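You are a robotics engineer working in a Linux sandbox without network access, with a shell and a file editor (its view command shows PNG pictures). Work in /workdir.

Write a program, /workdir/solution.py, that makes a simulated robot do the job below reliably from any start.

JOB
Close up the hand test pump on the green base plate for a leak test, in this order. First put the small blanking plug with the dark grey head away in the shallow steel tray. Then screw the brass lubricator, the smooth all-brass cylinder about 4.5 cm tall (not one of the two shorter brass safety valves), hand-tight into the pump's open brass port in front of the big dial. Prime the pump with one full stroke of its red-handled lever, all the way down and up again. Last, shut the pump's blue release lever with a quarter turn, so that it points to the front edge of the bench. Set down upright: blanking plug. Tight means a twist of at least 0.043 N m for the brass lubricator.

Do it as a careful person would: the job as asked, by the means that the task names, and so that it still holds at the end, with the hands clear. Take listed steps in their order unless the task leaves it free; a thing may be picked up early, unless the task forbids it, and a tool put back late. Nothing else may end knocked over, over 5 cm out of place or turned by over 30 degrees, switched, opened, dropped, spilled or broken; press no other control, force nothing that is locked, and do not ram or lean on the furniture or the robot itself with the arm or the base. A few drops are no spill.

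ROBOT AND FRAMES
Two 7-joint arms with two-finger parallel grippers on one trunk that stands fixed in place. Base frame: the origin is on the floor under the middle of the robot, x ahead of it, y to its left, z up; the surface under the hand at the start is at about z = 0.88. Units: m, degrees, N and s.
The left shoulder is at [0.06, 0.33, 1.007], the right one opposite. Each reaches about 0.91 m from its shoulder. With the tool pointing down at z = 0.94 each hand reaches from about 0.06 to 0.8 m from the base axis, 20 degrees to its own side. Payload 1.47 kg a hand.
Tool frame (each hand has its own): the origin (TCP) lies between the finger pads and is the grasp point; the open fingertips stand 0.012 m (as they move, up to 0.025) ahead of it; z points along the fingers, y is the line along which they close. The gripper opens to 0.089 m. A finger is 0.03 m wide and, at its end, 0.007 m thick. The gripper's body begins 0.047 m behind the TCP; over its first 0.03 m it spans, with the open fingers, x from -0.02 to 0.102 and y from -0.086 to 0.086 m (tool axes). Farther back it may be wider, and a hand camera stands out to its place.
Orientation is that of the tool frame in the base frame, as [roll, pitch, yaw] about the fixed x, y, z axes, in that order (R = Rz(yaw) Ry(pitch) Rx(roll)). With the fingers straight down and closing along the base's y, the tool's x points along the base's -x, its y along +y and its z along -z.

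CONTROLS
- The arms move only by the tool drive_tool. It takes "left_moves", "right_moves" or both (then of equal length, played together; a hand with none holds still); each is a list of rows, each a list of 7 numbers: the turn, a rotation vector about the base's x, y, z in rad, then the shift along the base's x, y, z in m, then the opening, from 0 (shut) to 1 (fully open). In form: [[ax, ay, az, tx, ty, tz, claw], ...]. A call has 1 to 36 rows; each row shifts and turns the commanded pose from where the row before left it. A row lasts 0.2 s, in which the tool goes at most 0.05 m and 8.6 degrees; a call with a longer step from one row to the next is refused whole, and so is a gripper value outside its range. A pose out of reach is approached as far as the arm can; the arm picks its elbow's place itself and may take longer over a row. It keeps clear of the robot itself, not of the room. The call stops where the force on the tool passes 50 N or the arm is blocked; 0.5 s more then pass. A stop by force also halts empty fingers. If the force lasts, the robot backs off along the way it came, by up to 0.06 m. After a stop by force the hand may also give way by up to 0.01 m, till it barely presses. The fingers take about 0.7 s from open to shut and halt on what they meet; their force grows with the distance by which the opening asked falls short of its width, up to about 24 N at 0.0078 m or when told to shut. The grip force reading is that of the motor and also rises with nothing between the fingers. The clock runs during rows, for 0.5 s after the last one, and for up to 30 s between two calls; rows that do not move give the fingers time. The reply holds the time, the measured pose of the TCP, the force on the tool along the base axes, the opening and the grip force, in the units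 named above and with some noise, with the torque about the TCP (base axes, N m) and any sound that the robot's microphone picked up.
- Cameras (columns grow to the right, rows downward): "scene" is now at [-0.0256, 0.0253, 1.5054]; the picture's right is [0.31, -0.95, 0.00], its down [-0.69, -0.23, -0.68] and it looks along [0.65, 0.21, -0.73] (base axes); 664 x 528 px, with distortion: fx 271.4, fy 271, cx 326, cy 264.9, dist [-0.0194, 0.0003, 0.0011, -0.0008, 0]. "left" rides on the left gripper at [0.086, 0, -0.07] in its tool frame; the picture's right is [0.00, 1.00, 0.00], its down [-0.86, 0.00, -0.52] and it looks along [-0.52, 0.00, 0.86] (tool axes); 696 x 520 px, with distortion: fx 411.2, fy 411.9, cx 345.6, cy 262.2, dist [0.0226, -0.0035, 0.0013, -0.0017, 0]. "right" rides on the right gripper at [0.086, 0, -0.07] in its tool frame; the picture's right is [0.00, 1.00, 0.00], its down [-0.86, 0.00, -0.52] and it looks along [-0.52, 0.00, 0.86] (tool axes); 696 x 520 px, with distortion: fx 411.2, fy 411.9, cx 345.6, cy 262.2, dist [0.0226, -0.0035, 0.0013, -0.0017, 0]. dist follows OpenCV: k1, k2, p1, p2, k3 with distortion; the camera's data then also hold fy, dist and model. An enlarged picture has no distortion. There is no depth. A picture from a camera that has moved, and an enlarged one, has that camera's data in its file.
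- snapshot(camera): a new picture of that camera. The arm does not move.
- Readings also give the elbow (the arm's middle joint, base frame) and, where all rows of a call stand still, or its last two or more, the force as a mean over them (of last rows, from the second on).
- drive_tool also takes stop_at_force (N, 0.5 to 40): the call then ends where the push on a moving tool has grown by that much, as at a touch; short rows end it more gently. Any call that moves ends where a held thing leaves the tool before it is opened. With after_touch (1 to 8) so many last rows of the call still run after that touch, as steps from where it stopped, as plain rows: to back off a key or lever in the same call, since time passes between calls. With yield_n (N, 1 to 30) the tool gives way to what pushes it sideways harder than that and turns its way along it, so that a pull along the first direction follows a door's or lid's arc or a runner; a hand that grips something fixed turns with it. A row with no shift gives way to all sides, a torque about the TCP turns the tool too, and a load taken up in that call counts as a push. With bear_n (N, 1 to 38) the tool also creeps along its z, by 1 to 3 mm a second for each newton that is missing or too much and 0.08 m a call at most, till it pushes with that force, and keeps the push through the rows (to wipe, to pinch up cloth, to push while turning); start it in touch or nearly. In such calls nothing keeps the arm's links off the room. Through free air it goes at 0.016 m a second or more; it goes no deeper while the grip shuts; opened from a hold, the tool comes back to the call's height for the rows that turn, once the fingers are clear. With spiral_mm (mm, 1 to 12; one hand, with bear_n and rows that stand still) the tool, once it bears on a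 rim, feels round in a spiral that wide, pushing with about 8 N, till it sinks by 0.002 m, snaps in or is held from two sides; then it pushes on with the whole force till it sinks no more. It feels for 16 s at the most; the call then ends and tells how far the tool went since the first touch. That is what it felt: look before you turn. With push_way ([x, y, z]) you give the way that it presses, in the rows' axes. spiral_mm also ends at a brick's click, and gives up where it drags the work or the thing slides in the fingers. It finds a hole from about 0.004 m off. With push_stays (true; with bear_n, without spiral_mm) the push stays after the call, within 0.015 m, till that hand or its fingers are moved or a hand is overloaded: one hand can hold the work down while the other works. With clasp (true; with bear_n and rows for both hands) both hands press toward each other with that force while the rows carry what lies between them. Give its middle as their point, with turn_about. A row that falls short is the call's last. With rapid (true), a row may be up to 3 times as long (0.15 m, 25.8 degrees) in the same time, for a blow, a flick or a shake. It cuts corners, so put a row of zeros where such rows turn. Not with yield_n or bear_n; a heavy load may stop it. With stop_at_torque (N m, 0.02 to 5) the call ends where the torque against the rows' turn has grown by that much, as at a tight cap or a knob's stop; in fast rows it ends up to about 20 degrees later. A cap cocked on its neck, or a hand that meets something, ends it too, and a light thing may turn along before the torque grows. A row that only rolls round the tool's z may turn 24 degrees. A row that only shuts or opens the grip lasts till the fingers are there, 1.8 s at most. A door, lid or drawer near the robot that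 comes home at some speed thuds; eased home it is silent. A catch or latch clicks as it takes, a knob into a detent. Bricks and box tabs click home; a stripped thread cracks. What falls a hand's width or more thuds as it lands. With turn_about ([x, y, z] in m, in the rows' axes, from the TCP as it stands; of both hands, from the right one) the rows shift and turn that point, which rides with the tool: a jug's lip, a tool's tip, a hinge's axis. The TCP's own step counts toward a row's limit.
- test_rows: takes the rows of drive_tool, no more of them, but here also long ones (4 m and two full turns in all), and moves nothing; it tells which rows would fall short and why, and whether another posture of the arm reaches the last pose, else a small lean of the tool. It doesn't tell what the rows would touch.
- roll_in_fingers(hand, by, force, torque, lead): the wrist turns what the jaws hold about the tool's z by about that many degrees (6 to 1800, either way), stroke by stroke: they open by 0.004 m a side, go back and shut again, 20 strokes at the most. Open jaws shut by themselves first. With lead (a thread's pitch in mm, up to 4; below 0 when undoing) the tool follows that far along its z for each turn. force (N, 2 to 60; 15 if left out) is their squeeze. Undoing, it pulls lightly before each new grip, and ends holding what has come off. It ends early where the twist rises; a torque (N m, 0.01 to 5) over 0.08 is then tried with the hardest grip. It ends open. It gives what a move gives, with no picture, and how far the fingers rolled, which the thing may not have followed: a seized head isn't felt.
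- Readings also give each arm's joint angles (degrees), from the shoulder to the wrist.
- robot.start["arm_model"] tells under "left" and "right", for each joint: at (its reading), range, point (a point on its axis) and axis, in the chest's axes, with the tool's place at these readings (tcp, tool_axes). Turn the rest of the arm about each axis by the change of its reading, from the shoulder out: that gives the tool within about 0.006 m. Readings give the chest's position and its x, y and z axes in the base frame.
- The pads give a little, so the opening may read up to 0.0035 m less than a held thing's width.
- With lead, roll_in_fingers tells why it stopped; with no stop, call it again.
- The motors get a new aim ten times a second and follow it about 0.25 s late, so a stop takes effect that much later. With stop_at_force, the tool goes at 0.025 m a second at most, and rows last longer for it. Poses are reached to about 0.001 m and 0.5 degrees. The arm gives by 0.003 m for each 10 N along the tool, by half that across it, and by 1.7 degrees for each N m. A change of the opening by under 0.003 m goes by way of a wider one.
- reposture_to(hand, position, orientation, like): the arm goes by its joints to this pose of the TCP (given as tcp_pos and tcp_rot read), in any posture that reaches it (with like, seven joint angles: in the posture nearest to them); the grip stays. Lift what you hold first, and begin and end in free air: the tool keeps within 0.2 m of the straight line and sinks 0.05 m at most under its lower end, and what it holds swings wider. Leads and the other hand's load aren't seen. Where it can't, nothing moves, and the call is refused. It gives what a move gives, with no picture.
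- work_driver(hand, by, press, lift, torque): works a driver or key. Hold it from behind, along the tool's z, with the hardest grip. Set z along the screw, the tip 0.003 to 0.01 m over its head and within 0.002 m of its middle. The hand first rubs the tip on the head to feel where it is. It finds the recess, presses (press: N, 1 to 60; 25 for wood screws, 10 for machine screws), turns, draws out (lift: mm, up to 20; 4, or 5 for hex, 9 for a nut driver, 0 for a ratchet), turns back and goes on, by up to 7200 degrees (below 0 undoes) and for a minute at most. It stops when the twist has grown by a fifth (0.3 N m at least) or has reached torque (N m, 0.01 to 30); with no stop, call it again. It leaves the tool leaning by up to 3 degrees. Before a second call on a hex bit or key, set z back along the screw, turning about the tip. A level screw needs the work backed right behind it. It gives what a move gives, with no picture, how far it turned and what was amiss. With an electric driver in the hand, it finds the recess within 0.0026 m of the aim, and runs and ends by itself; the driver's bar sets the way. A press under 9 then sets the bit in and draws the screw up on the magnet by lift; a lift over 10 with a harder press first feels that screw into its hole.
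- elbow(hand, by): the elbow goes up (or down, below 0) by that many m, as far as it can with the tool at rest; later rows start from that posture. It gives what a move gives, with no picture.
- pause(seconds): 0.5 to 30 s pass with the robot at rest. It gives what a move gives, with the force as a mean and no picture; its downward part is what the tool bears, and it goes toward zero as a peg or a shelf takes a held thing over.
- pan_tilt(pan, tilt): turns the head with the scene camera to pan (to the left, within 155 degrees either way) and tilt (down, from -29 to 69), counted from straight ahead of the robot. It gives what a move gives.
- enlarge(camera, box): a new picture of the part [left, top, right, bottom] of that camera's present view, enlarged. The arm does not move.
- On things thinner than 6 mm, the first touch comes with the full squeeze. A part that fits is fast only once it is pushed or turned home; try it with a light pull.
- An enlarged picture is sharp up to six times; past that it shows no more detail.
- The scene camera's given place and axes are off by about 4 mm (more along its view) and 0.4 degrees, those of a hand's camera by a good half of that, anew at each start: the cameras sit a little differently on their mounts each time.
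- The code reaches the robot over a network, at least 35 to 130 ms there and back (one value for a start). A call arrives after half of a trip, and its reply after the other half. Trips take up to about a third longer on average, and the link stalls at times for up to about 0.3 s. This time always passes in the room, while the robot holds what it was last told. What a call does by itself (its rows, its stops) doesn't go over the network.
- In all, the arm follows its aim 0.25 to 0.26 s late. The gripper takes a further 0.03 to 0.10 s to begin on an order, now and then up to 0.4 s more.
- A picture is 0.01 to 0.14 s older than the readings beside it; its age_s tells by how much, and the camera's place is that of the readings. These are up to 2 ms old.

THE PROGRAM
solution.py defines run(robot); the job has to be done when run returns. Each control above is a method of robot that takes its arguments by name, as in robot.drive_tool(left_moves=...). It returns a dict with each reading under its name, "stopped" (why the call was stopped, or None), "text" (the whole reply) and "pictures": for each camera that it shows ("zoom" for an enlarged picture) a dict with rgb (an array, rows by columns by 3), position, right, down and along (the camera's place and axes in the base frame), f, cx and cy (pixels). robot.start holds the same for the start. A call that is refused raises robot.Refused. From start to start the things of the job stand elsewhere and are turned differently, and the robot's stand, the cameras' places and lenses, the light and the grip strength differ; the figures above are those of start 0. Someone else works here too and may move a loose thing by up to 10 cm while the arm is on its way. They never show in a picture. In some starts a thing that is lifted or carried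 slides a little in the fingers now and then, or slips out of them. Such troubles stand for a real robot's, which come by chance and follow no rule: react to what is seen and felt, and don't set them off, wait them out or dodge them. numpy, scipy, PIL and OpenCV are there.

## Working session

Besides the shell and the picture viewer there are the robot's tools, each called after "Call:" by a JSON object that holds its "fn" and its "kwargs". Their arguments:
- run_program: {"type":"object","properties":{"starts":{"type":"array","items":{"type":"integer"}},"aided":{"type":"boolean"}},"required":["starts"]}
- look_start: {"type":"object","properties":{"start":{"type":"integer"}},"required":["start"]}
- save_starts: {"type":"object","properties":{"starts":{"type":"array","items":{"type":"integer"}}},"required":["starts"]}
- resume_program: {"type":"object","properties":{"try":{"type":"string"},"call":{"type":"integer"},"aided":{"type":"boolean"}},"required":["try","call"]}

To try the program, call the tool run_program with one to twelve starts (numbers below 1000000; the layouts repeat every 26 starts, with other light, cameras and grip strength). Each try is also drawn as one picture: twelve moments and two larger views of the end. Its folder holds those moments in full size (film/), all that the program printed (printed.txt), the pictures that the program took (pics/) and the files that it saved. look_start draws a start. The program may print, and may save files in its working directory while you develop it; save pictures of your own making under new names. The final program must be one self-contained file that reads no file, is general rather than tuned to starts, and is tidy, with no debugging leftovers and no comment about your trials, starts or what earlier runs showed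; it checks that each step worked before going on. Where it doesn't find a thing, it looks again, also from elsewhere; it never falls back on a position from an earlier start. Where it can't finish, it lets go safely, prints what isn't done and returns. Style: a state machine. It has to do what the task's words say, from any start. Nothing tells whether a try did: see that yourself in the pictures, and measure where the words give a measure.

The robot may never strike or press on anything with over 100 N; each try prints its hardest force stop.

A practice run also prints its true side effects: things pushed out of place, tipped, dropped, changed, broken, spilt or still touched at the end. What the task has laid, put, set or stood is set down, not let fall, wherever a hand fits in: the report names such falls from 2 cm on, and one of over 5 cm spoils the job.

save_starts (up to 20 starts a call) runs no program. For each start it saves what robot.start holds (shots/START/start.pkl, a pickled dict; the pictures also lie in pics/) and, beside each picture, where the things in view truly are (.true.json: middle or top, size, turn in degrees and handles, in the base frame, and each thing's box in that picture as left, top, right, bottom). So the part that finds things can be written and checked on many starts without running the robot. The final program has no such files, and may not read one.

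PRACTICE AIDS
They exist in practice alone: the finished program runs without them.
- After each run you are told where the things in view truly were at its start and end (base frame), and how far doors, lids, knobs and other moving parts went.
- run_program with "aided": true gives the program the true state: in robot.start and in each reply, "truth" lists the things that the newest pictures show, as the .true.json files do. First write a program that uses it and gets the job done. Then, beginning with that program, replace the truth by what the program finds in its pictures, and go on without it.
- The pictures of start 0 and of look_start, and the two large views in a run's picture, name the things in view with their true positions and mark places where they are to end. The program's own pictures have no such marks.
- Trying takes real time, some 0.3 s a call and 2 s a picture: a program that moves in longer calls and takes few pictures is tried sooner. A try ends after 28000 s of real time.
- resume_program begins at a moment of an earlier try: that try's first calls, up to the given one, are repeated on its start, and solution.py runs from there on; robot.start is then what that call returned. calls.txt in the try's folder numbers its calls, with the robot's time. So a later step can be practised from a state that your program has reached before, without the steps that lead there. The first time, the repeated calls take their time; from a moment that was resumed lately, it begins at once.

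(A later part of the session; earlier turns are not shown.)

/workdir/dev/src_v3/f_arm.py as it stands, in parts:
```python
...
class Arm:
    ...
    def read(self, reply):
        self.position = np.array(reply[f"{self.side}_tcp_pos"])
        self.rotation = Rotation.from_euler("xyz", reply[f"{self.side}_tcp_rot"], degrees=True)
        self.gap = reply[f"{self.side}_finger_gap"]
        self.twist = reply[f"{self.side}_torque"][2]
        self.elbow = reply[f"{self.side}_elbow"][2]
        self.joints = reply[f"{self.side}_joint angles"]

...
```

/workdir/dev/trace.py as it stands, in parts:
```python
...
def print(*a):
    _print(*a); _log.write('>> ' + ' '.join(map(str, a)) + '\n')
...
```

```bash
cd /workdir && sed -n 1290,1702p solution.py
```

```text
                return self.locate_tray if self.shape is PLUG else self.find_part
        raise GiveUp("the pump's open port was not found")

    def locate_tray(self):
        last = [self.tray] if self.tray else []
        for lead in chain(last, (find_tray(view, self.bench) for view in self.hand_views())):
            if lead.score > 0.25 and self.face(lead.origin, 0.28):
                tray = find_tray(self.left.camera.look(), self.bench, lead.origin, 0.13)
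                if tray.score > 0.6:
                    self.tray = tray
                    return self.find_part
        self.miss("steel tray")

    def miss(self, name):
        """Search again from other sides, but not for ever."""
        self.misses += 1
        self.doubted.clear()
        if self.misses > 3:
            raise GiveUp(f"the {name} was not found where the hand can get at it")
        raise Setback(f"the {name} is not to be seen from here")

    def find_part(self):
        """Follow up leads until a close look confirms one, and choose what to do with the part there."""
        for lead in self.leads():
            part = self.inspect(lead)
            if part and sum(apart(part.foot, place) < 0.01 for place in self.doubted) < 2:
                self.known[self.shape] = part
                if self.at_home(part) and self.placed:
                    return self.step_done()
                return self.straddle if self.at_home(part) and self.shape is LUBRICATOR else self.pick
        self.miss(self.shape.name)

    def at_home(self, part):
        """Whether the plug stands upright on the tray's floor, or the lubricator upright in the port."""
        if self.shape is PLUG:
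            inside = (np.abs(self.tray.local(part.foot)) < TRAY_SIZE / 2 - TRAY_WALL).all()
            return part.tilt < 8 and inside and part.foot[2] < TRAY_FLOOR_Z + 0.008
        return part.tilt < 8 and apart(part.foot, self.pump.origin) < 0.005 and part.foot[2] < PORT_TOP_Z - 0.002

    def leads(self):
        """Rough poses worth a close look, the nearest and cheapest first."""
        last, half = self.known.get(self.shape), self.shape.length / 2
        if last and last.score:
            yield last
        elif last and self.shape is LUBRICATOR and apart(last.foot, self.pump.origin) < 0.03:
            yield self.seated
        solid, followed = [block for block in pump_blocks(self.pump) if block.top > PLATE_Z], []

        def promise(pose):
            taken = any(block.distance(pose.point(half)) < 0.003 for block in solid)
            return pose.score - 0.2 * taken - (0.6 * apart(pose.point(half), last.foot) if last else 0)

        def fresh(pose):
            return pose.score > 0.24 and all(apart(pose.point(half), place) > 0.02 for place in followed)

        nearby = self.hand_views([last.foot] if last else [], 0.3)
        for view in chain(nearby, self.head_views(), self.hand_views()):
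            poses = sorted(spot(view, self.shape, self.in_reach, LEVEL), key=promise, reverse=True)
            for pose in islice(filter(fresh, poses), 2):
                followed.append(pose.point(half))
                yield pose

    def inspect(self, lead):
        """The part's exact pose from a close look at a lead, or None if it isn't there."""
        shape, half = self.shape, self.shape.length / 2
        if not self.face(lead.point(half), 0.18):
            return None
        view = self.left.zoom(lead.point(half), 0.05)
        rough = spot(view, shape, self.in_reach, LEVEL + PROPPED, self.ground(lead.point(half)))[:6]
        starts = [lead] + [pose for pose in rough if pose.score > max(0.15, 0.6 * rough[0].score)]
        poses = [with_colours(view, shape, refine(view, shape, pose)) for pose in starts]
        parts = [self.at_rest(pose, view.eye) for pose in poses if pose.score > 0.45]
        return max(filter(None, parts), key=lambda part: part.score, default=None)

    def at_rest(self, pose, eye):
        """The pose settled along the line of sight onto the ground; None if no part can rest like that."""
        shape, half = self.shape, self.shape.length / 2
        middle = pose.point(half)
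        axis = pose.axis if 10 < pose.tilt < 170 else UP * np.sign(pose.axis[2])
        part = Pose(middle - half * axis, axis, pose.score)
        ground = self.ground(middle)
        height = shape.lowest(part) - ground
        if height < 0.006:
            part.foot = part.foot - (middle - eye) * height / (middle - eye)[2]
        things = self.obstacles(ground)
        inside = any(block.distance(part.point(half)) < 0.005 for block in things if block is not self.clutter)
        flat = height < 0.006 and abs(wrapped(part.tilt, 90)) < 12
        propped = part.tilt < 140 and any(block.distance(part_points(shape, part)).min() < 0.005 for block in things)
        return part if -0.009 < height < 0.025 and (flat or propped) and not inside else None

    # ----- handling the parts

    def obstacles(self, ground):
        """What stands up from the ground on which the part is to be handled."""
        return [block for block in self.blocks(without=self.shape) if block.top > ground + 0.002]

    def best_grasp(self, part):
        """The grasp that is of a good kind, has room and is unlike those that failed, and the way in to it."""
        hand, blocks = self.left, self.obstacles(self.shape.lowest(part))
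        best, least = (None, None), np.inf
        for grasp in sorted(grasps(self.shape, part, hand.yaws(part.foot)), key=lambda grasp: grasp.rank):
            stance = grasp.stance
            cost = grasp.rank + 1.5 * sum(min(apart(tip, tried) for tip in grasp.fingertips) < 0.012
                                          for tried in self.tried_tips)
            if cost >= least or not (hand.reaches(stance) and hand.reaches(stance.shifted(0.05 * UP))):
                continue
            room = clearance(hand_points(grasp.gap), [stance], blocks)
            cost += max(0.01 - room, 0) / 0.004
            if part.tilt < 10 and not self.home_stance(stance.rotation.inv().apply(part.foot - stance.position),
                                                       grasp.end):
                cost += 3
            way = room > -0.004 and cost < least and grasp.way_in(blocks, hand.reaches)
            if way and cost + len(way) - 1 < least:
                best, least = (grasp, way), cost + len(way) - 1
        return best

    def pick(self):
        hand, shape, part = self.left, self.shape, self.known[self.shape]
        self.grasp, way = self.best_grasp(part)
        if not way:
            print(f"Setback: the hand cannot get at the {shape.name}.")
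            self.doubted += [part.foot] * 2
            return self.find_part
        self.tried_tips += list(self.grasp.fingertips)
        hand.set_gap(self.grasp.gap)
        self.travel(hand, way[0], within=0.0015)
        hand.way_out = way[:1] if way[1:] else []
        touched = any(hand.feel(stance, 4, 0.004) for stance in way[1:])
        hand.way_out += way[1:] * (not touched)
        if not touched and not self.grasp.width:
            return self.nudge
        if touched or hand.feel(self.grasp.stance, 4, 0.004):
            print(f"Setback: the fingers met something on their way to the {shape.name}.")
        elif self.take_hold(part):
            self.placed, self.misses, self.doubted, self.tried_tips = False, 0, [], []
            return self.route()
        else:
            print(f"Setback: the {shape.name} was not where the fingers expected it.")
            self.doubted.append(part.foot)
        hand.rise(0.05)
        return self.find_part

    def take_hold(self, part):
        """See that the part is between the fingers, grip it, and tell whether they have it."""
        hand, middle = self.left, part.point(self.shape.length / 2)
        hand.move(self.grasp.stance, within=0.001)
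        view = hand.zoom(middle, 0.04)
        seen = refine(view, self.shape, part)
        error = seen.point(self.shape.length / 2) - middle
        if seen.score < 0.3 or np.linalg.norm(error) > 0.005:
            return False
        if not hand.grip(self.grasp.width):
            hand.set_gap(self.grasp.gap)
            return False
        hand.take(self.shape, part)
        hand.depth_error = error @ unit(middle - view.eye)
        return True

    def nudge(self):
        """Roll a wedged part towards open ground under the shut fingertips."""
        hand, part, crown = self.left, self.known[self.shape], self.grasp.stance
        points, blocks = part_points(self.shape, part), self.obstacles(self.shape.lowest(part))
        bare = unit(at_height(self.free_spot(part.foot) - part.foot, 0))

        def room(way):
            return sum(min(block.distance(points + 0.012 * way).min(), 0.02) for block in blocks) + 0.002 * way @ bare

        if hand.feel(crown.shifted(-0.005 * UP), 2.5, 0.0015) and hand.position[2] < crown.position[2] + 0.004:
            way = max(map(heading, range(0, 360, 20)), key=room)
            hand.drive([[0, 0, 0, *(0.002 * way), 0]] * 11, bear_n=4)
        hand.rise(0.05)
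        return self.find_part

    def route(self):
        """Choose where the held part goes: to its place if it can be stood there, else to bare bench."""
        if not self.delivery():
            return self.set_aside
        return self.put_in_tray if self.shape is PLUG else self.insert

    def roomy(self, stances):
        """Those of the stances that the left hand reaches and can open in."""
        hand, blocks = self.left, grounded(self.obstacles(TRAY_FLOOR_Z))
        points = hand_points(2 * self.shape.radius + 0.016)
        return (stance for stance in stances if hand.reaches(stance) and hand.reaches(stance.shifted(0.035 * UP))
                and clearance(points, [stance], blocks) > 0.008)

    def home_stance(self, foot_in_tool, pitch):
        """A stance that stands the plug near the tray's middle, or holds the lubricator over the port; or None."""
        if self.shape is PLUG:
            feet = [self.tray.place(along, 0, TRAY_FLOOR_Z) for along in (0, 0.015, -0.015, 0.03, -0.03)]
            yaws = self.left.yaws(feet[0])
        else:
            feet, yaws = [self.pump.origin + 0.006 * UP], self.pump.yaw + np.arange(5, 230, 20)
        return next(self.roomy(Stance.bringing(foot_in_tool, foot, yaw, pitch) for foot in feet for yaw in yaws), None)

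    def delivery(self):
        """The home stance for the part as it is held now, or None."""
        pitch = self.left.upright_pitch
        return None if pitch is None else self.home_stance(self.left.hold.foot, pitch)

    def aside_stance(self, place):
        """A stance that stands the held part at a place, or else lays it so that it can be stood up."""
        hand, shape, pitch = self.left, self.shape, self.left.upright_pitch

        def put(yaw):
            stance = Stance.bringing(hand.hold.point(shape.length / 2), place, yaw,
                                     self.grasp.end if pitch is None else pitch)
            return stance.shifted(UP * (BENCH_Z - shape.lowest(hand.hold.moved(stance.rotation, stance.position))))

        def handy(stance):
            ways = grasps(shape, hand.hold.moved(stance.rotation, stance.position), hand.yaws(place))
            return any(self.roomy(grasp.stance for grasp in islice(ways, 2)))

        stances = list(self.roomy(map(put, hand.yaws(place))))
        if not stances:
            self.avoid_spot(place)
            raise Setback(f"there is no room to put the {shape.name} down there")
        return next(filter(handy, stances), stances[0])

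    def set_down(self, stance, slack):
        """Lower the held part until it touches; let go, and say so, only if that is at the right height."""
        hand = self.left
        hand.move(stance.shifted(0.03 * UP), within=0.002)
        touched = hand.feel(stance.shifted(0.007 * UP), 2.5, 0.003) or hand.feel(stance.shifted(-slack * UP), 2.5)
        if not touched or hand.position[2] > stance.position[2] + slack:
            print(f"Setback: the {self.shape.name} did not touch down where it should.")
            hand.rise(0.02)
            return False
        self.known[self.shape] = hand.part
        hand.let_go()
        hand.rise(0.05)
        return True

    def set_aside(self):
        """Put the held part down on bare bench, to be taken anew."""
        place = self.free_spot(self.left.position)
        self.travel(self.left, self.aside_stance(place).shifted(0.03 * UP))
        if self.left.upright_pitch is not None:
            self.left.see_hold()
        if not self.set_down(self.aside_stance(place), 0.012):
            self.avoid_spot(place)
            return self.set_aside
        return self.locate_tray if self.shape is PLUG else self.locate_port

    def put_in_tray(self):
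        hand = self.left
        self.travel(hand, self.delivery().shifted(0.03 * UP))
        tray = find_tray(hand.camera.look(), self.bench, self.tray.origin, 0.12)
        if tray.score > 0.4 and apart(tray.origin, self.tray.origin) > 0.012:
            print("Setback: the tray is not where it was.")
            self.tray = tray
            return self.route()
        stance = hand.see_hold() and self.delivery()
        if not stance:
            return self.set_aside
        self.travel(hand, stance.shifted(0.03 * UP))
        self.placed = self.set_down(stance, 0.007)
        return self.locate_tray if self.placed else self.set_aside

    # ----- the port

    def insert(self):
        """Stand the lubricator in the port, feeling round for the hole if it meets the rim."""
        hand = self.left
        self.travel(hand, self.delivery().shifted(0.006 * UP))
        for spiral in (4, 5, 6):
            over = hand.see_hold() and self.delivery()
            if not over:
                break
            hand.move(over, within=0.0007)
            hand.feel(over.shifted(-0.015 * UP), 3)
            if hand.part.foot[2] > PORT_TOP_Z - 0.0035:
                hand.drive([[0] * 7] * 3, bear_n=5, spiral_mm=spiral, push_way=[0, 0, -1])
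            if hand.part.foot[2] < PORT_TOP_Z - 0.0025 and apart(hand.part.foot, self.pump.origin) < 0.005:
                hand.let_go()
                self.known[LUBRICATOR] = self.seated
                if abs(over.pitch) < 15 and abs(over.yaw - self.pump.yaw) < 30:
                    return self.screw
                hand.rise(0.05)
                return self.straddle
            print("Setback: the lubricator did not go into the port.")
            hand.rise(0.012)
        return self.set_aside

    def stroke(self):
        """The stances of one turning stroke, within the room that the dial and the wrist leave."""
        centre = at_height(self.pump.origin, PORT_SEAT_Z + LUBRICATOR.length - MM)
        first, last = self.pump.yaw + 26, max(self.pump.yaw - 20, self.left.outward(centre) + 12)
        return [Stance(centre, yaw) for yaw in np.linspace(first, last, 12)]

    def straddle(self):
        """Bring the open fingers down from above round the lubricator in the port."""
        hand, start = self.left, self.stroke()[0]
        hand.set_gap(2 * LUBRICATOR.radius + 0.016)
        self.travel(hand, start.shifted(0.05 * UP), within=0.0015)
        if not hand.feel(start, 4, 0.004):
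            return self.screw
        print("Setback: the fingers met something on their way to the lubricator.")
        hand.rise(0.05)
        return self.find_part

    def screw(self):
        """Turn the lubricator in, stroke by stroke, until it is tight."""
        hand, width, stroke = self.left, 2 * LUBRICATOR.radius, self.stroke()
        snug, after = False, self.pick
        for _ in range(32):
            hand.set_gap(width + 0.011)
            hand.move(stroke[0], within=0.0012)
            if self.placed or not hand.grip(width):
                after = self.find_part
                break
            if snug:
                self.placed, snug = self.tighten(stroke[0]), False
            else:
                snug = hand.follow(stroke[1:], stop_at_torque=0.1)
        if not self.placed:
            print("Setback: the lubricator has not come tight.")
        hand.set_gap(width + 0.016)
        hand.rise(0.06)
        return after

    def tighten(self, start):
        """Turn on in small steps, and tell whether the twist has come up to hand-tight."""
        hand = self.left
        rest = hand.mean_twist()
        for turn in range(2, 22, 2):
            hand.follow([Stance(start.position, start.yaw - turn)])
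            twist = hand.mean_twist() - rest
            if twist > TIGHT:
                return True
        return twist > 0.7 * TIGHT

    # ----- the levers

    def see_from_right(self, measure, place, distance):
        """Measure a lever in the right camera's picture, looking from another side if need be."""
        hand = self.right
        self.park(self.left)
        for turn, farther in ((0, 0), (-25, 0.04), (-50, 0.08)):
            self.travel(hand, hand.facing(place, distance + farther, self.pump.yaw + turn), within=0.006)
            hand.set_gap(0.07)
            view = hand.camera.look()
            angle = measure(view, self.pump)
            if angle is not None:
                return view, angle
        raise GiveUp("a lever of the pump was not found")

    def on_handle(self, angle):
        return Stance(on_lever(self.pump, angle, 0.183, 0.0075), self.pump.yaw, 5 - angle)

    def swing_lever(self, end):
        """Move the gripped pump lever to one of its ends, and tell whether its stop was felt there."""
        hand = self.right
        start = 5 - hand.stance.pitch
        way = np.sign(end - LEVER_TRAVEL / 2)
        if way * (end - start) > 6 and hand.follow(
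                [self.on_handle(angle) for angle in np.arange(start + 2 * way, end - 3 * way, 2 * way)]):
            return False
        slowly = np.arange(5 - hand.stance.pitch + way / 2, end + 7 * way, way / 2)
        stopped = hand.follow([self.on_handle(angle) for angle in slowly], stop_at_force=8)
        return stopped and way * (5 - hand.stance.pitch - end) > -1.5 and hand.gap > 0.018

    def prime(self):
        """Take the red handle, and work the lever all the way down and up again."""
        hand, above = self.right, on_lever(self.pump, 0, 0.19)
        view, angle = self.see_from_right(lever_angle, above, 0.2)
        self.pump.yaw = pump_yaw(view, self.pump)
        grasp = self.on_handle(angle if angle > 4 else 0)
        hand.set_gap(0.05)
        hand.move(grasp.shifted(0.05 * UP), within=0.0015)
        worked = not hand.feel(grasp, 6, 0.004) and hand.grip(0.0235) and all(
            self.swing_lever(end) for end in [0] * (angle > 4) + [LEVER_TRAVEL, 0])
        hand.let_go()
        hand.rise(0.05)
        if not worked or self.see_from_right(lever_angle, above, 0.2)[1] > 4:
            raise Setback("the pump lever did not make its full stroke")
        return self.step_done()

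    def behind_blade(self, angle):
        """The stance in which the shut fingertips touch the blue lever when it is at this angle."""
        yaw = self.pump.yaw
        touch = (0.055 - 0.013 * angle / 90) * heading(yaw + 180 + angle) + 0.0065 * heading(yaw + 270 + angle)
        corner = FINGER_HALF_WIDTH * heading(yaw) - 0.007 * heading(yaw + 90)
        return Stance(self.pump.place(*RELEASE_PIVOT) + touch + corner + 0.013 * UP, yaw)

    def shut_release(self):
        """Push the blue lever round to its stop, until it is seen pointing to the front."""
        hand = self.right
        angle = self.see_from_right(release_angle, self.pump.place(-0.025, -0.2, RELEASE_PIVOT[2]), 0.19)[1]
        if angle < 3:
            self.park(hand)
            return self.step_done()
        start = self.behind_blade(angle + 18)
        hand.set_gap(0)
        hand.move(start.shifted(0.035 * UP), within=0.0015)
        if not hand.feel(start, 6, 0.004):
            hand.follow([self.behind_blade(at) for at in np.arange(angle + 15, 20, -3)])
            hand.follow([self.behind_blade(at) for at in np.arange(20, -12, -1)], stop_at_force=6)
            hand.move(hand.stance.shifted(0.008 * heading(self.pump.yaw - 90)))
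        hand.rise(0.05)
        return self.shut_release


def run(robot):
    job = Job(robot)
    try:
        job.run()
    except GiveUp as reason:
        print(f"Stopping: {reason}.")
    finally:
        job.stand_down()
        for step, _, _ in job.agenda:
            print(f"Not done: {step}.")
```

```bash
cd /workdir && cat dev/build.sh && tail -c 200 src/e_room.py | cat -A | tail -3; head -3 src/f_arm.py | cat -A | cut -c1-100; printf '\n\n' >> src/e_room.py; dev/build.sh; grep -n -B3 -A1 '^# ------' solution.py | cut -c1-100 | head -60
python3 - <<'E'
import ast,re
s=open('solution.py').read()
t=ast.parse(s)
names=set()
for n in ast.walk(t):
    if isinstance(n,(ast.FunctionDef,ast.ClassDef)): names.add(n.name)
    if isinstance(n,(ast.Import,ast.ImportFrom)):
        for a in n.names: names.add(a.asname or a.name)
    if isinstance(n,ast.Name) and isinstance(n.ctx,ast.Store): names.add(n.id)
    if isinstance(n,ast.Attribute) and isinstance(n.ctx,ast.Store): names.add(n.attr)
for k in sorted(names):
    if len(re.findall(r'\b'+re.escape(k)+r'\b',s))<2: print('unused',k)
E
```

```text
#!/bin/bash
# usage: build.sh [extra dev files...]
cd /workdir && cat src/*.py "$@" > solution.py && python3 -c "import ast;ast.parse(open('solution.py').read())" && wc -l solution.py
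.radius + FINGERTIP)$
        for yaw, aside in product((head + 90, head + 270), (0, 0.008, -0.008)):$
            yield Grasp(Stance(crown + aside * heading(yaw), yaw), 0, 0, 0, 3 + abs(aside) / 0.02)$
# --------------------------------------------------------------------------- arms$
$
class Setback(Exception):$
1704 solution.py
59-    return np.stack(np.meshgrid(*ranges, indexing="ij"), -1).reshape(-1, len(ranges))
60-
61-
62:# --------------------------------------------------------------------------- pictures
63-
--
209-    return least_squares(misfit, np.zeros(6), loss="soft_l1").x * spread
210-
211-
212:# --------------------------------------------------------------------------- turned parts
213-
--
461-                    for pose in rough[:16] for axis in np.unique(turns.apply(pose.axis).round(6)
462-
463-
464:# --------------------------------------------------------------------------- bench, tray and pu
465-
--
620-    return angle if blade.score > 0.2 and apart(blade.origin, middle) < 0.015 else None
621-
622-
623:# --------------------------------------------------------------------------- room for the hand
624-
--
838-            yield Grasp(Stance(crown + aside * heading(yaw), yaw), 0, 0, 0, 3 + abs(aside) / 0.0
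839-
840-
841:# --------------------------------------------------------------------------- arms
842-
--
1101-        self.held, self.hold = shape, part.moved(back, -back.apply(self.position))
1102-
1103-
1104:# --------------------------------------------------------------------------- the job
1105-
```

```bash
cd /workdir && cp -r src dev/src_v4 && cp solution.py dev/solution_v4.py && md5sum solution.py
```

```text
6aa22c60f549b2cf1ab40f599c40d495  solution.py
```

Call:
{"fn": "run_program", "kwargs": {"starts": [52,53,54,55,56,57,58,59,60,61]}}

```text
start 52: the program ran to its end; ended at 342 s after 186 calls; force stops 0; side effects: none; picture: runs/025_start52/film.png
truly, at the start (base frame, m): blanking plug middle [0.328, 0.107, 0.895], turned -176.0 degrees; steel parts tray top [0.576, 0.212, 0.883], turned -91.0 degrees; test port middle [0.595, 0.065, 0.898], turned -90.0 degrees; pump lever middle [0.584, -0.03, 1.033], turned to -0.0 degrees (shut 0.0, open 30.0); release lever middle [0.585, -0.131, 0.929], turned to 90.0 degrees (shut 0.0, open 90.0); rubber stamp middle [0.411, -0.15, 0.919], turned -80.0 degrees; polishing mop middle [0.48, -0.39, 0.985], turned to 0.0 degrees (shut 0.0, open 360.0); brass lubricator middle [0.441, 0.1, 0.902], turned -90.0 degrees; pen middle [0.341, -0.03, 0.885], turned -85.0 degrees; polisher switch middle [0.412, -0.383, 0.908], turned to 0.0 degrees (shut 0.0, open 50.0); index card middle [0.426, -0.015, 0.88], turned -87.0 degrees
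truly, at the end (base frame, m): blanking plug middle [0.576, 0.213, 0.899], turned -149.0 degrees; steel parts tray top [0.576, 0.212, 0.883], turned -91.0 degrees; test port middle [0.595, 0.065, 0.898], turned -90.0 degrees; pump lever middle [0.584, -0.03, 1.033], turned to -0.0 degrees (shut 0.0, open 30.0); release lever middle [0.559, -0.105, 0.929], turned to -0.0 degrees (shut 0.0, open 90.0); polishing mop middle [0.48, -0.39, 0.985], turned to 0.0 degrees (shut 0.0, open 360.0); polisher switch middle [0.412, -0.383, 0.908], turned to 0.0 degrees (shut 0.0, open 50.0); ink pad middle [0.29, -0.425, 0.888], turned -90.0 degrees; rubber stamp middle [0.411, -0.15, 0.919], turned -80.0 degrees; union nut on the bent pipe middle [0.525, 0.486, 0.885], turned -90.0 degrees; pressure gauge middle [0.552, 0.533, 0.89], turned -89.0 degrees
truly, parts that move: pump lever turns from 0 (shut) to 30 (open) degrees: -0 at the start, -0 to 29.7 on the way, -0 at the end; release lever turns from 0 (shut) to 90 (open) degrees: 90 at the start, -0 to 90 on the way, -0 at the end; polishing mop turns from 0 (shut) to 360 (open) degrees: 0 at the start, 0 to 0 on the way, 0 at the end; polisher switch turns from 0 (shut) to 50 (open) degrees: 0 at the start, 0 to 0 on the way, 0 at the end; valve adjuster turns from -180 (shut) to 180 (open) degrees: -0 at the start, -0 to -0 on the way, -0 at the end; pump ram slides from -1 (shut) to 20 (open) mm: 0 at the start, 0 to 0 on the way, 0 at the end; gauge needle turns from 0 (shut) to 272 (open) degrees: -0 at the start, -0 to 0.9 on the way, 0 at the end; blowdown spindle turns from 0 (shut) to 720 (open) degrees: 0 at the start, 0 to 0 on the way, 0 at the end
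Done: blanking plug stood in the tray.
Done: lubricator screwed in hand-tight.
Done: pump primed with one full stroke.
Done: release lever shut.
Done: blanking plug seen in the tray at the end.

start 53: the program ran to its end; ended at 329 s after 180 calls; force stops 0; side effects: none; picture: runs/025_start53/film.png
truly, at the start (base frame, m): blanking plug middle [0.449, 0.241, 0.895], turned -25.0 degrees; steel parts tray top [0.758, 0.233, 0.883], turned 12.0 degrees; test port middle [0.595, 0.015, 0.898], turned -90.0 degrees; pump lever middle [0.584, -0.08, 1.033], turned to -0.0 degrees (shut 0.0, open 30.0); release lever middle [0.585, -0.181, 0.929], turned to 90.0 degrees (shut 0.0, open 90.0); brass lubricator middle [0.495, 0.05, 0.902], turned -90.0 degrees; pen middle [0.395, -0.08, 0.885], turned -85.0 degrees; rubber stamp middle [0.465, -0.2, 0.919], turned -80.0 degrees
truly, at the end (base frame, m): blanking plug middle [0.759, 0.232, 0.899], turned -17.0 degrees; steel parts tray top [0.758, 0.233, 0.883], turned 12.0 degrees; test port middle [0.595, 0.015, 0.898], turned -90.0 degrees; pump lever middle [0.584, -0.08, 1.033], turned to -0.0 degrees (shut 0.0, open 30.0); release lever middle [0.559, -0.155, 0.929], turned to -0.0 degrees (shut 0.0, open 90.0); polishing mop middle [0.48, -0.44, 0.985], turned to 0.0 degrees (shut 0.0, open 360.0); polisher switch middle [0.412, -0.433, 0.908], turned to 0.0 degrees (shut 0.0, open 50.0); ink pad middle [0.29, -0.475, 0.888], turned -90.0 degrees; rubber stamp middle [0.465, -0.2, 0.919], turned -80.0 degrees; pressure gauge middle [0.552, 0.483, 0.89], turned -89.0 degrees; thick copper pipe middle [0.544, 0.505, 0.887], turned -90.0 degrees
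truly, parts that move: pump lever turns from 0 (shut) to 30 (open) degrees: -0 at the start, -0 to 29.7 on the way, -0 at the end; release lever turns from 0 (shut) to 90 (open) degrees: 90 at the start, -0 to 90 on the way, -0 at the end; polishing mop turns from 0 (shut) to 360 (open) degrees: 0 at the start, 0 to 0 on the way, 0 at the end; polisher switch turns from 0 (shut) to 50 (open) degrees: 0 at the start, 0 to 0 on the way, 0 at the end; valve lever turns from 0 (shut) to 60 (open) degrees: -0 at the start, -0 to -0 on the way, -0 at the end; gauge needle turns from 0 (shut) to 272 (open) degrees: -0 at the start, -0 to -0 on the way, -0 at the end; pump ram slides from -1 (shut) to 20 (open) mm: 0 at the start, 0 to 18.1 on the way, 0 at the end; blowdown spindle turns from 0 (shut) to 720 (open) degrees: 0 at the start, 0 to 0 on the way, 0 at the end
Done: blanking plug stood in the tray.
Done: lubricator screwed in hand-tight.
Done: pump primed with one full stroke.
Done: release lever shut.
Done: blanking plug seen in the tray at the end.

start 54: the program ran to its end; ended at 341 s after 191 calls; force stops 0; side effects: none; picture: runs/025_start54/film.png
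truly, at the start (base frame, m): blanking plug middle [0.242, 0.4, 0.895], turned 144.0 degrees; steel parts tray top [0.584, 0.233, 0.883], turned 44.0 degrees; test port middle [0.595, 0.015, 0.898], turned -90.0 degrees; pump lever middle [0.584, -0.08, 1.033], turned to -0.0 degrees (shut 0.0, open 30.0); release lever middle [0.585, -0.181, 0.929], turned to 90.0 degrees (shut 0.0, open 90.0); rubber stamp middle [0.37, -0.111, 0.919], turned -80.0 degrees; brass lubricator middle [0.4, 0.139, 0.902], turned -90.0 degrees; pen middle [0.3, 0.009, 0.885], turned -85.0 degrees; index card middle [0.385, 0.024, 0.88], turned -87.0 degrees
truly, at the end (base frame, m): blanking plug middle [0.596, 0.205, 0.899], turned 112.0 degrees; steel parts tray top [0.584, 0.233, 0.883], turned 44.0 degrees; test port middle [0.595, 0.015, 0.898], turned -90.0 degrees; pump lever middle [0.584, -0.08, 1.033], turned to -0.0 degrees (shut 0.0, open 30.0); release lever middle [0.559, -0.155, 0.929], turned to -0.0 degrees (shut 0.0, open 90.0); polishing mop middle [0.48, -0.44, 0.985], turned to 0.0 degrees (shut 0.0, open 360.0); polisher switch middle [0.412, -0.433, 0.908], turned to 0.0 degrees (shut 0.0, open 50.0); ink pad middle [0.29, -0.475, 0.888], turned -90.0 degrees; union nut on the gauge pipe middle [0.484, 0.494, 0.886], turned -89.0 degrees; rubber stamp middle [0.37, -0.111, 0.919], turned -80.0 degrees; union nut on the bent pipe middle [0.525, 0.436, 0.885], turned -90.0 degrees; pressure gauge middle [0.552, 0.483, 0.89], turned -89.0 degrees; thick copper pipe middle [0.544, 0.505, 0.887], turned -90.0 degrees
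truly, parts that move: pump lever turns from 0 (shut) to 30 (open) degrees: -0 at the start, -0 to 30 on the way, -0 at the end; release lever turns from 0 (shut) to 90 (open) degrees: 90 at the start, -0 to 90 on the way, -0 at the end; polishing mop turns from 0 (shut) to 360 (open) degrees: 0 at the start, 0 to 0 on the way, 0 at the end; polisher switch turns from 0 (shut) to 50 (open) degrees: 0 at the start, 0 to 0 on the way, 0 at the end; valve adjuster turns from -180 (shut) to 180 (open) degrees: 0 at the start, 0 to 0 on the way, 0 at the end; gauge needle turns from 0 (shut) to 272 (open) degrees: -0 at the start, -0 to -0 on the way, -0 at the end; pump ram slides from -1 (shut) to 20 (open) mm: 0 at the start, 0 to 18.3 on the way, 0 at the end; valve lever turns from 0 (shut) to 60 (open) degrees: -0 at the start, -0 to -0 on the way, -0 at the end
Done: blanking plug stood in the tray.
Done: lubricator screwed in hand-tight.
Done: pump primed with one full stroke.
Done: release lever shut.
Done: blanking plug seen in the tray at the end.

start 55: the program ran to its end; ended at 350 s after 190 calls; force stops 0; side effects: none; picture: runs/025_start55/film.png
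truly, at the start (base frame, m): blanking plug middle [0.182, 0.433, 0.895], turned 52.0 degrees; steel parts tray top [0.48, 0.174, 0.883], turned -124.0 degrees; test port middle [0.545, 0.015, 0.898], turned -90.0 degrees; pump lever middle [0.534, -0.08, 1.033], turned to -0.0 degrees (shut 0.0, open 30.0); release lever middle [0.535, -0.181, 0.929], turned to 90.0 degrees (shut 0.0, open 90.0); rubber stamp middle [0.32, -0.083, 0.919], turned -80.0 degrees; polishing mop middle [0.43, -0.44, 0.985], turned to 0.0 degrees (shut 0.0, open 360.0); brass lubricator middle [0.35, 0.167, 0.902], turned -90.0 degrees; pump ram middle [0.645, -0.08, 0.96], slid to 0.0 (shut -0.001, open 0.02); polisher switch middle [0.362, -0.433, 0.908], turned to 0.0 degrees (shut 0.0, open 50.0); pen middle [0.25, 0.037, 0.885], turned -85.0 degrees; index card middle [0.335, 0.052, 0.88], turned -87.0 degrees; gauge needle middle [0.64, 0.023, 0.984], turned to -0.0 degrees (shut 0.0, open 272.0)
truly, at the end (base frame, m): blanking plug middle [0.48, 0.173, 0.899], turned -9.0 degrees; steel parts tray top [0.48, 0.174, 0.883], turned -124.0 degrees; test port middle [0.545, 0.015, 0.898], turned -90.0 degrees; pump lever middle [0.534, -0.08, 1.033], turned to -0.0 degrees (shut 0.0, open 30.0); release lever middle [0.509, -0.155, 0.929], turned to -0.0 degrees (shut 0.0, open 90.0); polishing mop middle [0.43, -0.44, 0.985], turned to 0.0 degrees (shut 0.0, open 360.0); polisher switch middle [0.362, -0.433, 0.908], turned to 0.0 degrees (shut 0.0, open 50.0); ink pad middle [0.24, -0.475, 0.888], turned -90.0 degrees; union nut on the bent pipe middle [0.475, 0.436, 0.885], turned -90.0 degrees; pressure gauge middle [0.502, 0.483, 0.89], turned -89.0 degrees; thick copper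 pipe middle [0.494, 0.505, 0.887], turned -90.0 degrees; bent copper pipe middle [0.51, 0.417, 0.887], turned -90.0 degrees; rubber stamp middle [0.32, -0.083, 0.919], turned -80.0 degrees; thin copper pipe middle [0.52, 0.499, 0.882], turned -90.0 degrees
truly, parts that move: pump lever turns from 0 (shut) to 30 (open) degrees: -0 at the start, -0 to 29.9 on the way, -0 at the end; release lever turns from 0 (shut) to 90 (open) degrees: 90 at the start, -0 to 90 on the way, -0 at the end; polishing mop turns from 0 (shut) to 360 (open) degrees: 0 at the start, 0 to 0 on the way, 0 at the end; pump ram slides from -1 (shut) to 20 (open) mm: 0 at the start, 0 to 18.2 on the way, 0 at the end; polisher switch turns from 0 (shut) to 50 (open) degrees: 0 at the start, 0 to 0 on the way, 0 at the end; gauge needle turns from 0 (shut) to 272 (open) degrees: -0 at the start, -0 to 0.8 on the way, 0 at the end; valve lever turns from 0 (shut) to 60 (open) degrees: -0 at the start, -0 to -0 on the way, -0 at the end
Done: blanking plug stood in the tray.
Done: lubricator screwed in hand-tight.
Done: pump primed with one full stroke.
Done: release lever shut.
Done: blanking plug seen in the tray at the end.

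start 56: the program ran to its end; ended at 351 s after 190 calls; force stops 0; side effects: none; picture: runs/025_start56/film.png
truly, at the start (base frame, m): blanking plug middle [0.371, 0.318, 0.895], turned 62.0 degrees; steel parts tray top [0.672, 0.248, 0.883], turned -21.0 degrees; test port middle [0.595, 0.015, 0.898], turned -90.0 degrees; pump lever middle [0.584, -0.08, 1.033], turned to -0.0 degrees (shut 0.0, open 30.0); release lever middle [0.585, -0.181, 0.929], turned to 90.0 degrees (shut 0.0, open 90.0); brass lubricator middle [0.486, 0.05, 0.902], turned -90.0 degrees; pen middle [0.386, -0.08, 0.885], turned -85.0 degrees; rubber stamp middle [0.456, -0.2, 0.919], turned -80.0 degrees
truly, at the end (base frame, m): blanking plug middle [0.674, 0.248, 0.899], turned 56.0 degrees; steel parts tray top [0.672, 0.248, 0.883], turned -21.0 degrees; test port middle [0.595, 0.015, 0.898], turned -90.0 degrees; pump lever middle [0.584, -0.08, 1.033], turned to -0.0 degrees (shut 0.0, open 30.0); release lever middle [0.559, -0.155, 0.929], turned to -0.0 degrees (shut 0.0, open 90.0); polishing mop middle [0.48, -0.44, 0.985], turned to 0.0 degrees (shut 0.0, open 360.0); polisher switch middle [0.412, -0.433, 0.908], turned to 0.0 degrees (shut 0.0, open 50.0); ink pad middle [0.29, -0.475, 0.888], turned -90.0 degrees; rubber stamp middle [0.456, -0.2, 0.919], turned -80.0 degrees; union nut on the bent pipe middle [0.525, 0.436, 0.885], turned -90.0 degrees; pressure gauge middle [0.552, 0.483, 0.89], turned -89.0 degrees; thick copper pipe middle [0.544, 0.505, 0.887], turned -90.0 degrees
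truly, parts that move: pump lever turns from 0 (shut) to 30 (open) degrees: -0 at the start, -0 to 29.6 on the way, -0 at the end; release lever turns from 0 (shut) to 90 (open) degrees: 90 at the start, -0 to 90 on the way, -0 at the end; polishing mop turns from 0 (shut) to 360 (open) degrees: 0 at the start, 0 to 0 on the way, 0 at the end; polisher switch turns from 0 (shut) to 50 (open) degrees: 0 at the start, 0 to 0 on the way, 0 at the end; valve adjuster turns from -180 (shut) to 180 (open) degrees: 0 at the start, 0 to 0 on the way, 0 at the end; gauge needle turns from 0 (shut) to 272 (open) degrees: -0 at the start, -0 to -0 on the way, -0 at the end; pump ram slides from -1 (shut) to 20 (open) mm: 0 at the start, 0 to 18.1 on the way, 0 at the end; valve lever turns from 0 (shut) to 60 (open) degrees: -0 at the start, -0 to -0 on the way, -0 at the end
Done: blanking plug stood in the tray.
Done: lubricator screwed in hand-tight.
Done: pump primed with one full stroke.
Done: release lever shut.
Done: blanking plug seen in the tray at the end.

start 57: the program ran to its end; ended at 342 s after 183 calls; force stops 0; side effects: none; picture: runs/025_start57/film.png
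truly, at the start (base frame, m): blanking plug middle [0.407, 0.501, 0.895], turned -39.0 degrees; steel parts tray top [0.699, 0.253, 0.883], turned -118.0 degrees; test port middle [0.595, 0.065, 0.898], turned -90.0 degrees; pump lever middle [0.584, -0.03, 1.033], turned to -0.0 degrees (shut 0.0, open 30.0); release lever middle [0.585, -0.131, 0.929], turned to 90.0 degrees (shut 0.0, open 90.0); rubber stamp middle [0.37, -0.022, 0.919], turned -80.0 degrees; pen middle [0.3, 0.098, 0.885], turned -85.0 degrees; brass lubricator middle [0.4, 0.228, 0.902], turned -90.0 degrees; index card middle [0.385, 0.113, 0.88], turned -87.0 degrees
truly, at the end (base frame, m): blanking plug middle [0.699, 0.252, 0.899], turned -70.0 degrees; steel parts tray top [0.699, 0.253, 0.883], turned -118.0 degrees; test port middle [0.595, 0.065, 0.898], turned -90.0 degrees; pump lever middle [0.584, -0.03, 1.033], turned to -0.0 degrees (shut 0.0, open 30.0); release lever middle [0.559, -0.105, 0.929], turned to -0.0 degrees (shut 0.0, open 90.0); polishing mop middle [0.48, -0.39, 0.985], turned to 0.0 degrees (shut 0.0, open 360.0); polisher switch middle [0.412, -0.383, 0.908], turned to 0.0 degrees (shut 0.0, open 50.0); ink pad middle [0.29, -0.425, 0.888], turned -90.0 degrees; pressure gauge middle [0.552, 0.533, 0.89], turned -89.0 degrees
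truly, parts that move: pump lever turns from 0 (shut) to 30 (open) degrees: -0 at the start, -0 to 29.8 on the way, -0 at the end; release lever turns from 0 (shut) to 90 (open) degrees: 90 at the start, -0 to 90 on the way, -0 at the end; polishing mop turns from 0 (shut) to 360 (open) degrees: 0 at the start, 0 to 0 on the way, 0 at the end; polisher switch turns from 0 (shut) to 50 (open) degrees: 0 at the start, 0 to 0 on the way, 0 at the end; valve lever turns from 0 (shut) to 60 (open) degrees: -0 at the start, -0 to -0 on the way, -0 at the end; gauge needle turns from 0 (shut) to 272 (open) degrees: -0 at the start, -0 to 0.9 on the way, 0 at the end; pump ram slides from -1 (shut) to 20 (open) mm: 0 at the start, 0 to 0 on the way, 0 at the end; blowdown spindle turns from 0 (shut) to 720 (open) degrees: 0 at the start, 0 to 0 on the way, 0 at the end
Done: blanking plug stood in the tray.
Done: lubricator screwed in hand-tight.
Done: pump primed with one full stroke.
Done: release lever shut.
Done: blanking plug seen in the tray at the end.

start 58: the program ran to its end; ended at 331 s after 186 calls; force stops 0; side effects: none; picture: runs/025_start58/film.png
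truly, at the start (base frame, m): blanking plug middle [0.394, 0.108, 0.895], turned 61.0 degrees; steel parts tray top [0.272, 0.251, 0.883], turned -20.0 degrees; test port middle [0.545, 0.015, 0.898], turned -90.0 degrees; pump lever middle [0.534, -0.08, 1.033], turned to -0.0 degrees (shut 0.0, open 30.0); release lever middle [0.535, -0.181, 0.929], turned to 90.0 degrees (shut 0.0, open 90.0); rubber stamp middle [0.32, -0.154, 0.919], turned -80.0 degrees; pen middle [0.25, -0.034, 0.885], turned -85.0 degrees; brass lubricator middle [0.35, 0.096, 0.902], turned -90.0 degrees; index card middle [0.335, -0.019, 0.88], turned -87.0 degrees; steel parts tray middle [0.272, 0.251, 0.891], turned 70.0 degrees; polishing mop middle [0.43, -0.44, 0.985], turned to 0.0 degrees (shut 0.0, open 360.0)
truly, at the end (base frame, m): blanking plug middle [0.272, 0.252, 0.899], turned 74.0 degrees; steel parts tray top [0.272, 0.251, 0.883], turned -20.0 degrees; test port middle [0.545, 0.015, 0.898], turned -90.0 degrees; pump lever middle [0.534, -0.08, 1.033], turned to -0.0 degrees (shut 0.0, open 30.0); release lever middle [0.509, -0.155, 0.929], turned to -0.0 degrees (shut 0.0, open 90.0); polishing mop middle [0.43, -0.44, 0.985], turned to 0.0 degrees (shut 0.0, open 360.0); polisher switch middle [0.362, -0.433, 0.908], turned to 0.0 degrees (shut 0.0, open 50.0); rubber stamp middle [0.32, -0.154, 0.919], turned -80.0 degrees; union nut on the gauge pipe middle [0.434, 0.494, 0.886], turned -89.0 degrees; steel parts tray middle [0.272, 0.251, 0.891], turned 70.0 degrees; ink pad middle [0.24, -0.475, 0.888], turned -90.0 degrees; union nut on the bent pipe middle [0.475, 0.436, 0.885], turned -90.0 degrees; pressure gauge middle [0.502, 0.483, 0.89], turned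 -89.0 degrees; thick copper pipe middle [0.494, 0.505, 0.887], turned -90.0 degrees; bent copper pipe middle [0.51, 0.417, 0.887], turned -90.0 degrees; thin copper pipe middle [0.52, 0.499, 0.882], turned -90.0 degrees
truly, parts that move: pump lever turns from 0 (shut) to 30 (open) degrees: -0 at the start, -0 to 29.9 on the way, -0 at the end; release lever turns from 0 (shut) to 90 (open) degrees: 90 at the start, -0 to 90 on the way, -0 at the end; polishing mop turns from 0 (shut) to 360 (open) degrees: 0 at the start, 0 to 0 on the way, 0 at the end; polisher switch turns from 0 (shut) to 50 (open) degrees: 0 at the start, 0 to 0 on the way, 0 at the end; valve adjuster turns from -180 (shut) to 180 (open) degrees: 0 at the start, 0 to 0 on the way, 0 at the end; valve adjuster turns from -180 (shut) to 180 (open) degrees: -0 at the start, -0 to -0 on the way, -0 at the end; gauge needle turns from 0 (shut) to 272 (open) degrees: -0 at the start, -0 to -0 on the way, -0 at the end; pump ram slides from -1 (shut) to 20 (open) mm: 0 at the start, 0 to 18.3 on the way, 0 at the end
Done: blanking plug stood in the tray.
Done: lubricator screwed in hand-tight.
Done: pump primed with one full stroke.
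Done: release lever shut.
Done: blanking plug seen in the tray at the end.

start 59: the program ran to its end; ended at 329 s after 178 calls; force stops 0; side effects: none; picture: runs/025_start59/film.png
truly, at the start (base frame, m): blanking plug middle [0.244, 0.133, 0.895], turned 59.0 degrees; steel parts tray top [0.606, 0.111, 0.883], turned -82.0 degrees; test port middle [0.595, -0.035, 0.898], turned -90.0 degrees; pump lever middle [0.584, -0.13, 1.033], turned to -0.0 degrees (shut 0.0, open 30.0); release lever middle [0.585, -0.231, 0.929], turned to 90.0 degrees (shut 0.0, open 90.0); rubber stamp middle [0.418, -0.25, 0.919], turned -80.0 degrees; pen middle [0.348, -0.13, 0.885], turned -85.0 degrees; brass lubricator middle [0.448, 0.0, 0.902], turned -90.0 degrees; index card middle [0.433, -0.115, 0.88], turned -87.0 degrees; polishing mop middle [0.48, -0.49, 0.985], turned to 0.0 degrees (shut 0.0, open 360.0)
truly, at the end (base frame, m): blanking plug middle [0.604, 0.111, 0.899], turned 84.0 degrees; steel parts tray top [0.606, 0.111, 0.883], turned -82.0 degrees; test port middle [0.595, -0.035, 0.898], turned -90.0 degrees; pump lever middle [0.584, -0.13, 1.033], turned to -0.0 degrees (shut 0.0, open 30.0); release lever middle [0.559, -0.205, 0.929], turned to -0.0 degrees (shut 0.0, open 90.0); polishing mop middle [0.48, -0.49, 0.985], turned to 0.0 degrees (shut 0.0, open 360.0); rubber stamp middle [0.418, -0.25, 0.919], turned -80.0 degrees; polisher switch middle [0.412, -0.483, 0.908], turned to 0.0 degrees (shut 0.0, open 50.0); ink pad middle [0.29, -0.525, 0.888], turned -90.0 degrees; pen middle [0.348, -0.13, 0.885], turned -85.0 degrees; pressure gauge middle [0.552, 0.433, 0.89], turned -89.0 degrees; thick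 copper pipe middle [0.544, 0.455, 0.887], turned -90.0 degrees; index card middle [0.433, -0.115, 0.88], turned -87.0 degrees
truly, parts that move: pump lever turns from 0 (shut) to 30 (open) degrees: -0 at the start, -0 to 30 on the way, -0 at the end; release lever turns from 0 (shut) to 90 (open) degrees: 90 at the start, -0 to 90 on the way, -0 at the end; polishing mop turns from 0 (shut) to 360 (open) degrees: 0 at the start, 0 to 0 on the way, 0 at the end; polisher switch turns from 0 (shut) to 50 (open) degrees: 0 at the start, 0 to 0 on the way, 0 at the end; valve lever turns from 0 (shut) to 60 (open) degrees: -0 at the start, -0 to -0 on the way, -0 at the end; gauge needle turns from 0 (shut) to 272 (open) degrees: -0 at the start, -0 to 0.8 on the way, 0 at the end; pump ram slides from -1 (shut) to 20 (open) mm: 0 at the start, 0 to 18.3 on the way, 0 at the end
Done: blanking plug stood in the tray.
Done: lubricator screwed in hand-tight.
Done: pump primed with one full stroke.
Done: release lever shut.
Done: blanking plug seen in the tray at the end.

start 60: the program ran to its end; ended at 322 s after 176 calls; force stops 0; side effects: none; picture: runs/025_start60/film.png
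truly, at the start (base frame, m): blanking plug middle [0.316, 0.197, 0.895], turned -179.0 degrees; steel parts tray top [0.491, 0.156, 0.883], turned -150.0 degrees; test port middle [0.595, -0.035, 0.898], turned -90.0 degrees; pump lever middle [0.584, -0.13, 1.033], turned to -0.0 degrees (shut 0.0, open 30.0); release lever middle [0.585, -0.231, 0.929], turned to 90.0 degrees (shut 0.0, open 90.0); brass lubricator middle [0.482, 0.0, 0.902], turned -90.0 degrees; steel parts tray middle [0.491, 0.156, 0.891], turned -60.0 degrees; pen middle [0.382, -0.13, 0.885], turned -85.0 degrees
truly, at the end (base frame, m): blanking plug middle [0.49, 0.155, 0.899], turned -174.0 degrees; steel parts tray top [0.491, 0.156, 0.883], turned -150.0 degrees; test port middle [0.595, -0.035, 0.898], turned -90.0 degrees; pump lever middle [0.584, -0.13, 1.033], turned to -0.0 degrees (shut 0.0, open 30.0); release lever middle [0.559, -0.205, 0.929], turned to -0.0 degrees (shut 0.0, open 90.0); polishing mop middle [0.48, -0.49, 0.985], turned to 0.0 degrees (shut 0.0, open 360.0); rubber stamp middle [0.452, -0.25, 0.919], turned -80.0 degrees; polisher switch middle [0.412, -0.483, 0.908], turned to 0.0 degrees (shut 0.0, open 50.0); union nut on the gauge pipe middle [0.483, 0.444, 0.886], turned -89.0 degrees; ink pad middle [0.29, -0.525, 0.888], turned -90.0 degrees; pen middle [0.382, -0.13, 0.885], turned -85.0 degrees; union nut on the bent pipe middle [0.525, 0.386, 0.885], turned -90.0 degrees; pressure gauge middle [0.552, 0.433, 0.89], turned -89.0 degrees; thick copper pipe middle [0.544, 0.455, 0.887], turned -90.0 degrees
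truly, parts that move: pump lever turns from 0 (shut) to 30 (open) degrees: -0 at the start, -0 to 29.7 on the way, -0 at the end; release lever turns from 0 (shut) to 90 (open) degrees: 90 at the start, -0 to 90 on the way, -0 at the end; polishing mop turns from 0 (shut) to 360 (open) degrees: 0 at the start, 0 to 0 on the way, 0 at the end; polisher switch turns from 0 (shut) to 50 (open) degrees: 0 at the start, 0 to 0 on the way, 0 at the end; valve adjuster turns from -180 (shut) to 180 (open) degrees: 0 at the start, 0 to 0 on the way, 0 at the end; gauge needle turns from 0 (shut) to 272 (open) degrees: -0 at the start, -0 to 0.8 on the way, 0 at the end; pump ram slides from -1 (shut) to 20 (open) mm: 0 at the start, 0 to 18.1 on the way, 0 at the end; valve lever turns from 0 (shut) to 60 (open) degrees: -0 at the start, -0 to -0 on the way, -0 at the end
Done: blanking plug stood in the tray.
Done: lubricator screwed in hand-tight.
Done: pump primed with one full stroke.
Done: release lever shut.
Done: blanking plug seen in the tray at the end.

start 61: the program ran to its end; ended at 351 s after 199 calls; force stops 0; side effects: none; picture: runs/025_start61/film.png
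truly, at the start (base frame, m): blanking plug middle [0.302, 0.267, 0.895], turned 119.0 degrees; steel parts tray top [0.72, 0.201, 0.883], turned 39.0 degrees; test port middle [0.595, 0.015, 0.898], turned -90.0 degrees; pump lever middle [0.584, -0.08, 1.033], turned to -0.0 degrees (shut 0.0, open 30.0); release lever middle [0.585, -0.181, 0.929], turned to 90.0 degrees (shut 0.0, open 90.0); rubber stamp middle [0.431, -0.2, 0.919], turned -80.0 degrees; pen middle [0.361, -0.08, 0.885], turned -85.0 degrees; brass lubricator middle [0.461, 0.05, 0.902], turned -90.0 degrees; index card middle [0.446, -0.065, 0.88], turned -87.0 degrees; polishing mop middle [0.48, -0.44, 0.985], turned to 0.0 degrees (shut 0.0, open 360.0)
truly, at the end (base frame, m): blanking plug middle [0.72, 0.201, 0.899], turned 159.0 degrees; steel parts tray top [0.72, 0.201, 0.883], turned 39.0 degrees; test port middle [0.595, 0.015, 0.898], turned -90.0 degrees; pump lever middle [0.584, -0.08, 1.033], turned to -0.0 degrees (shut 0.0, open 30.0); release lever middle [0.559, -0.155, 0.929], turned to -0.0 degrees (shut 0.0, open 90.0); polishing mop middle [0.48, -0.44, 0.985], turned to 0.0 degrees (shut 0.0, open 360.0); polisher switch middle [0.412, -0.433, 0.908], turned to 0.0 degrees (shut 0.0, open 50.0); rubber stamp middle [0.431, -0.2, 0.919], turned -80.0 degrees; ink pad middle [0.29, -0.475, 0.888], turned -90.0 degrees; pressure gauge middle [0.552, 0.483, 0.89], turned -89.0 degrees; thick copper pipe middle [0.544, 0.505, 0.887], turned -90.0 degrees
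truly, parts that move: pump lever turns from 0 (shut) to 30 (open) degrees: -0 at the start, -0 to 29.7 on the way, -0 at the end; release lever turns from 0 (shut) to 90 (open) degrees: 90 at the start, -0 to 90 on the way, -0 at the end; polishing mop turns from 0 (shut) to 360 (open) degrees: 0 at the start, 0 to 0 on the way, 0 at the end; polisher switch turns from 0 (shut) to 50 (open) degrees: 0 at the start, 0 to 0 on the way, 0 at the end; valve lever turns from 0 (shut) to 60 (open) degrees: -0 at the start, -0 to -0 on the way, -0 at the end; gauge needle turns from 0 (shut) to 272 (open) degrees: -0 at the start, -0 to -0 on the way, -0 at the end; pump ram slides from -1 (shut) to 20 (open) mm: 0 at the start, 0 to 18.1 on the way, 0 at the end; blowdown spindle turns from 0 (shut) to 720 (open) degrees: 0 at the start, 0 to 0 on the way, 0 at the end
Setback: the blanking plug was not where the fingers expected it.
Done: blanking plug stood in the tray.
Done: lubricator screwed in hand-tight.
Done: pump primed with one full stroke.
Done: release lever shut.
Done: blanking plug seen in the tray at the end.
```

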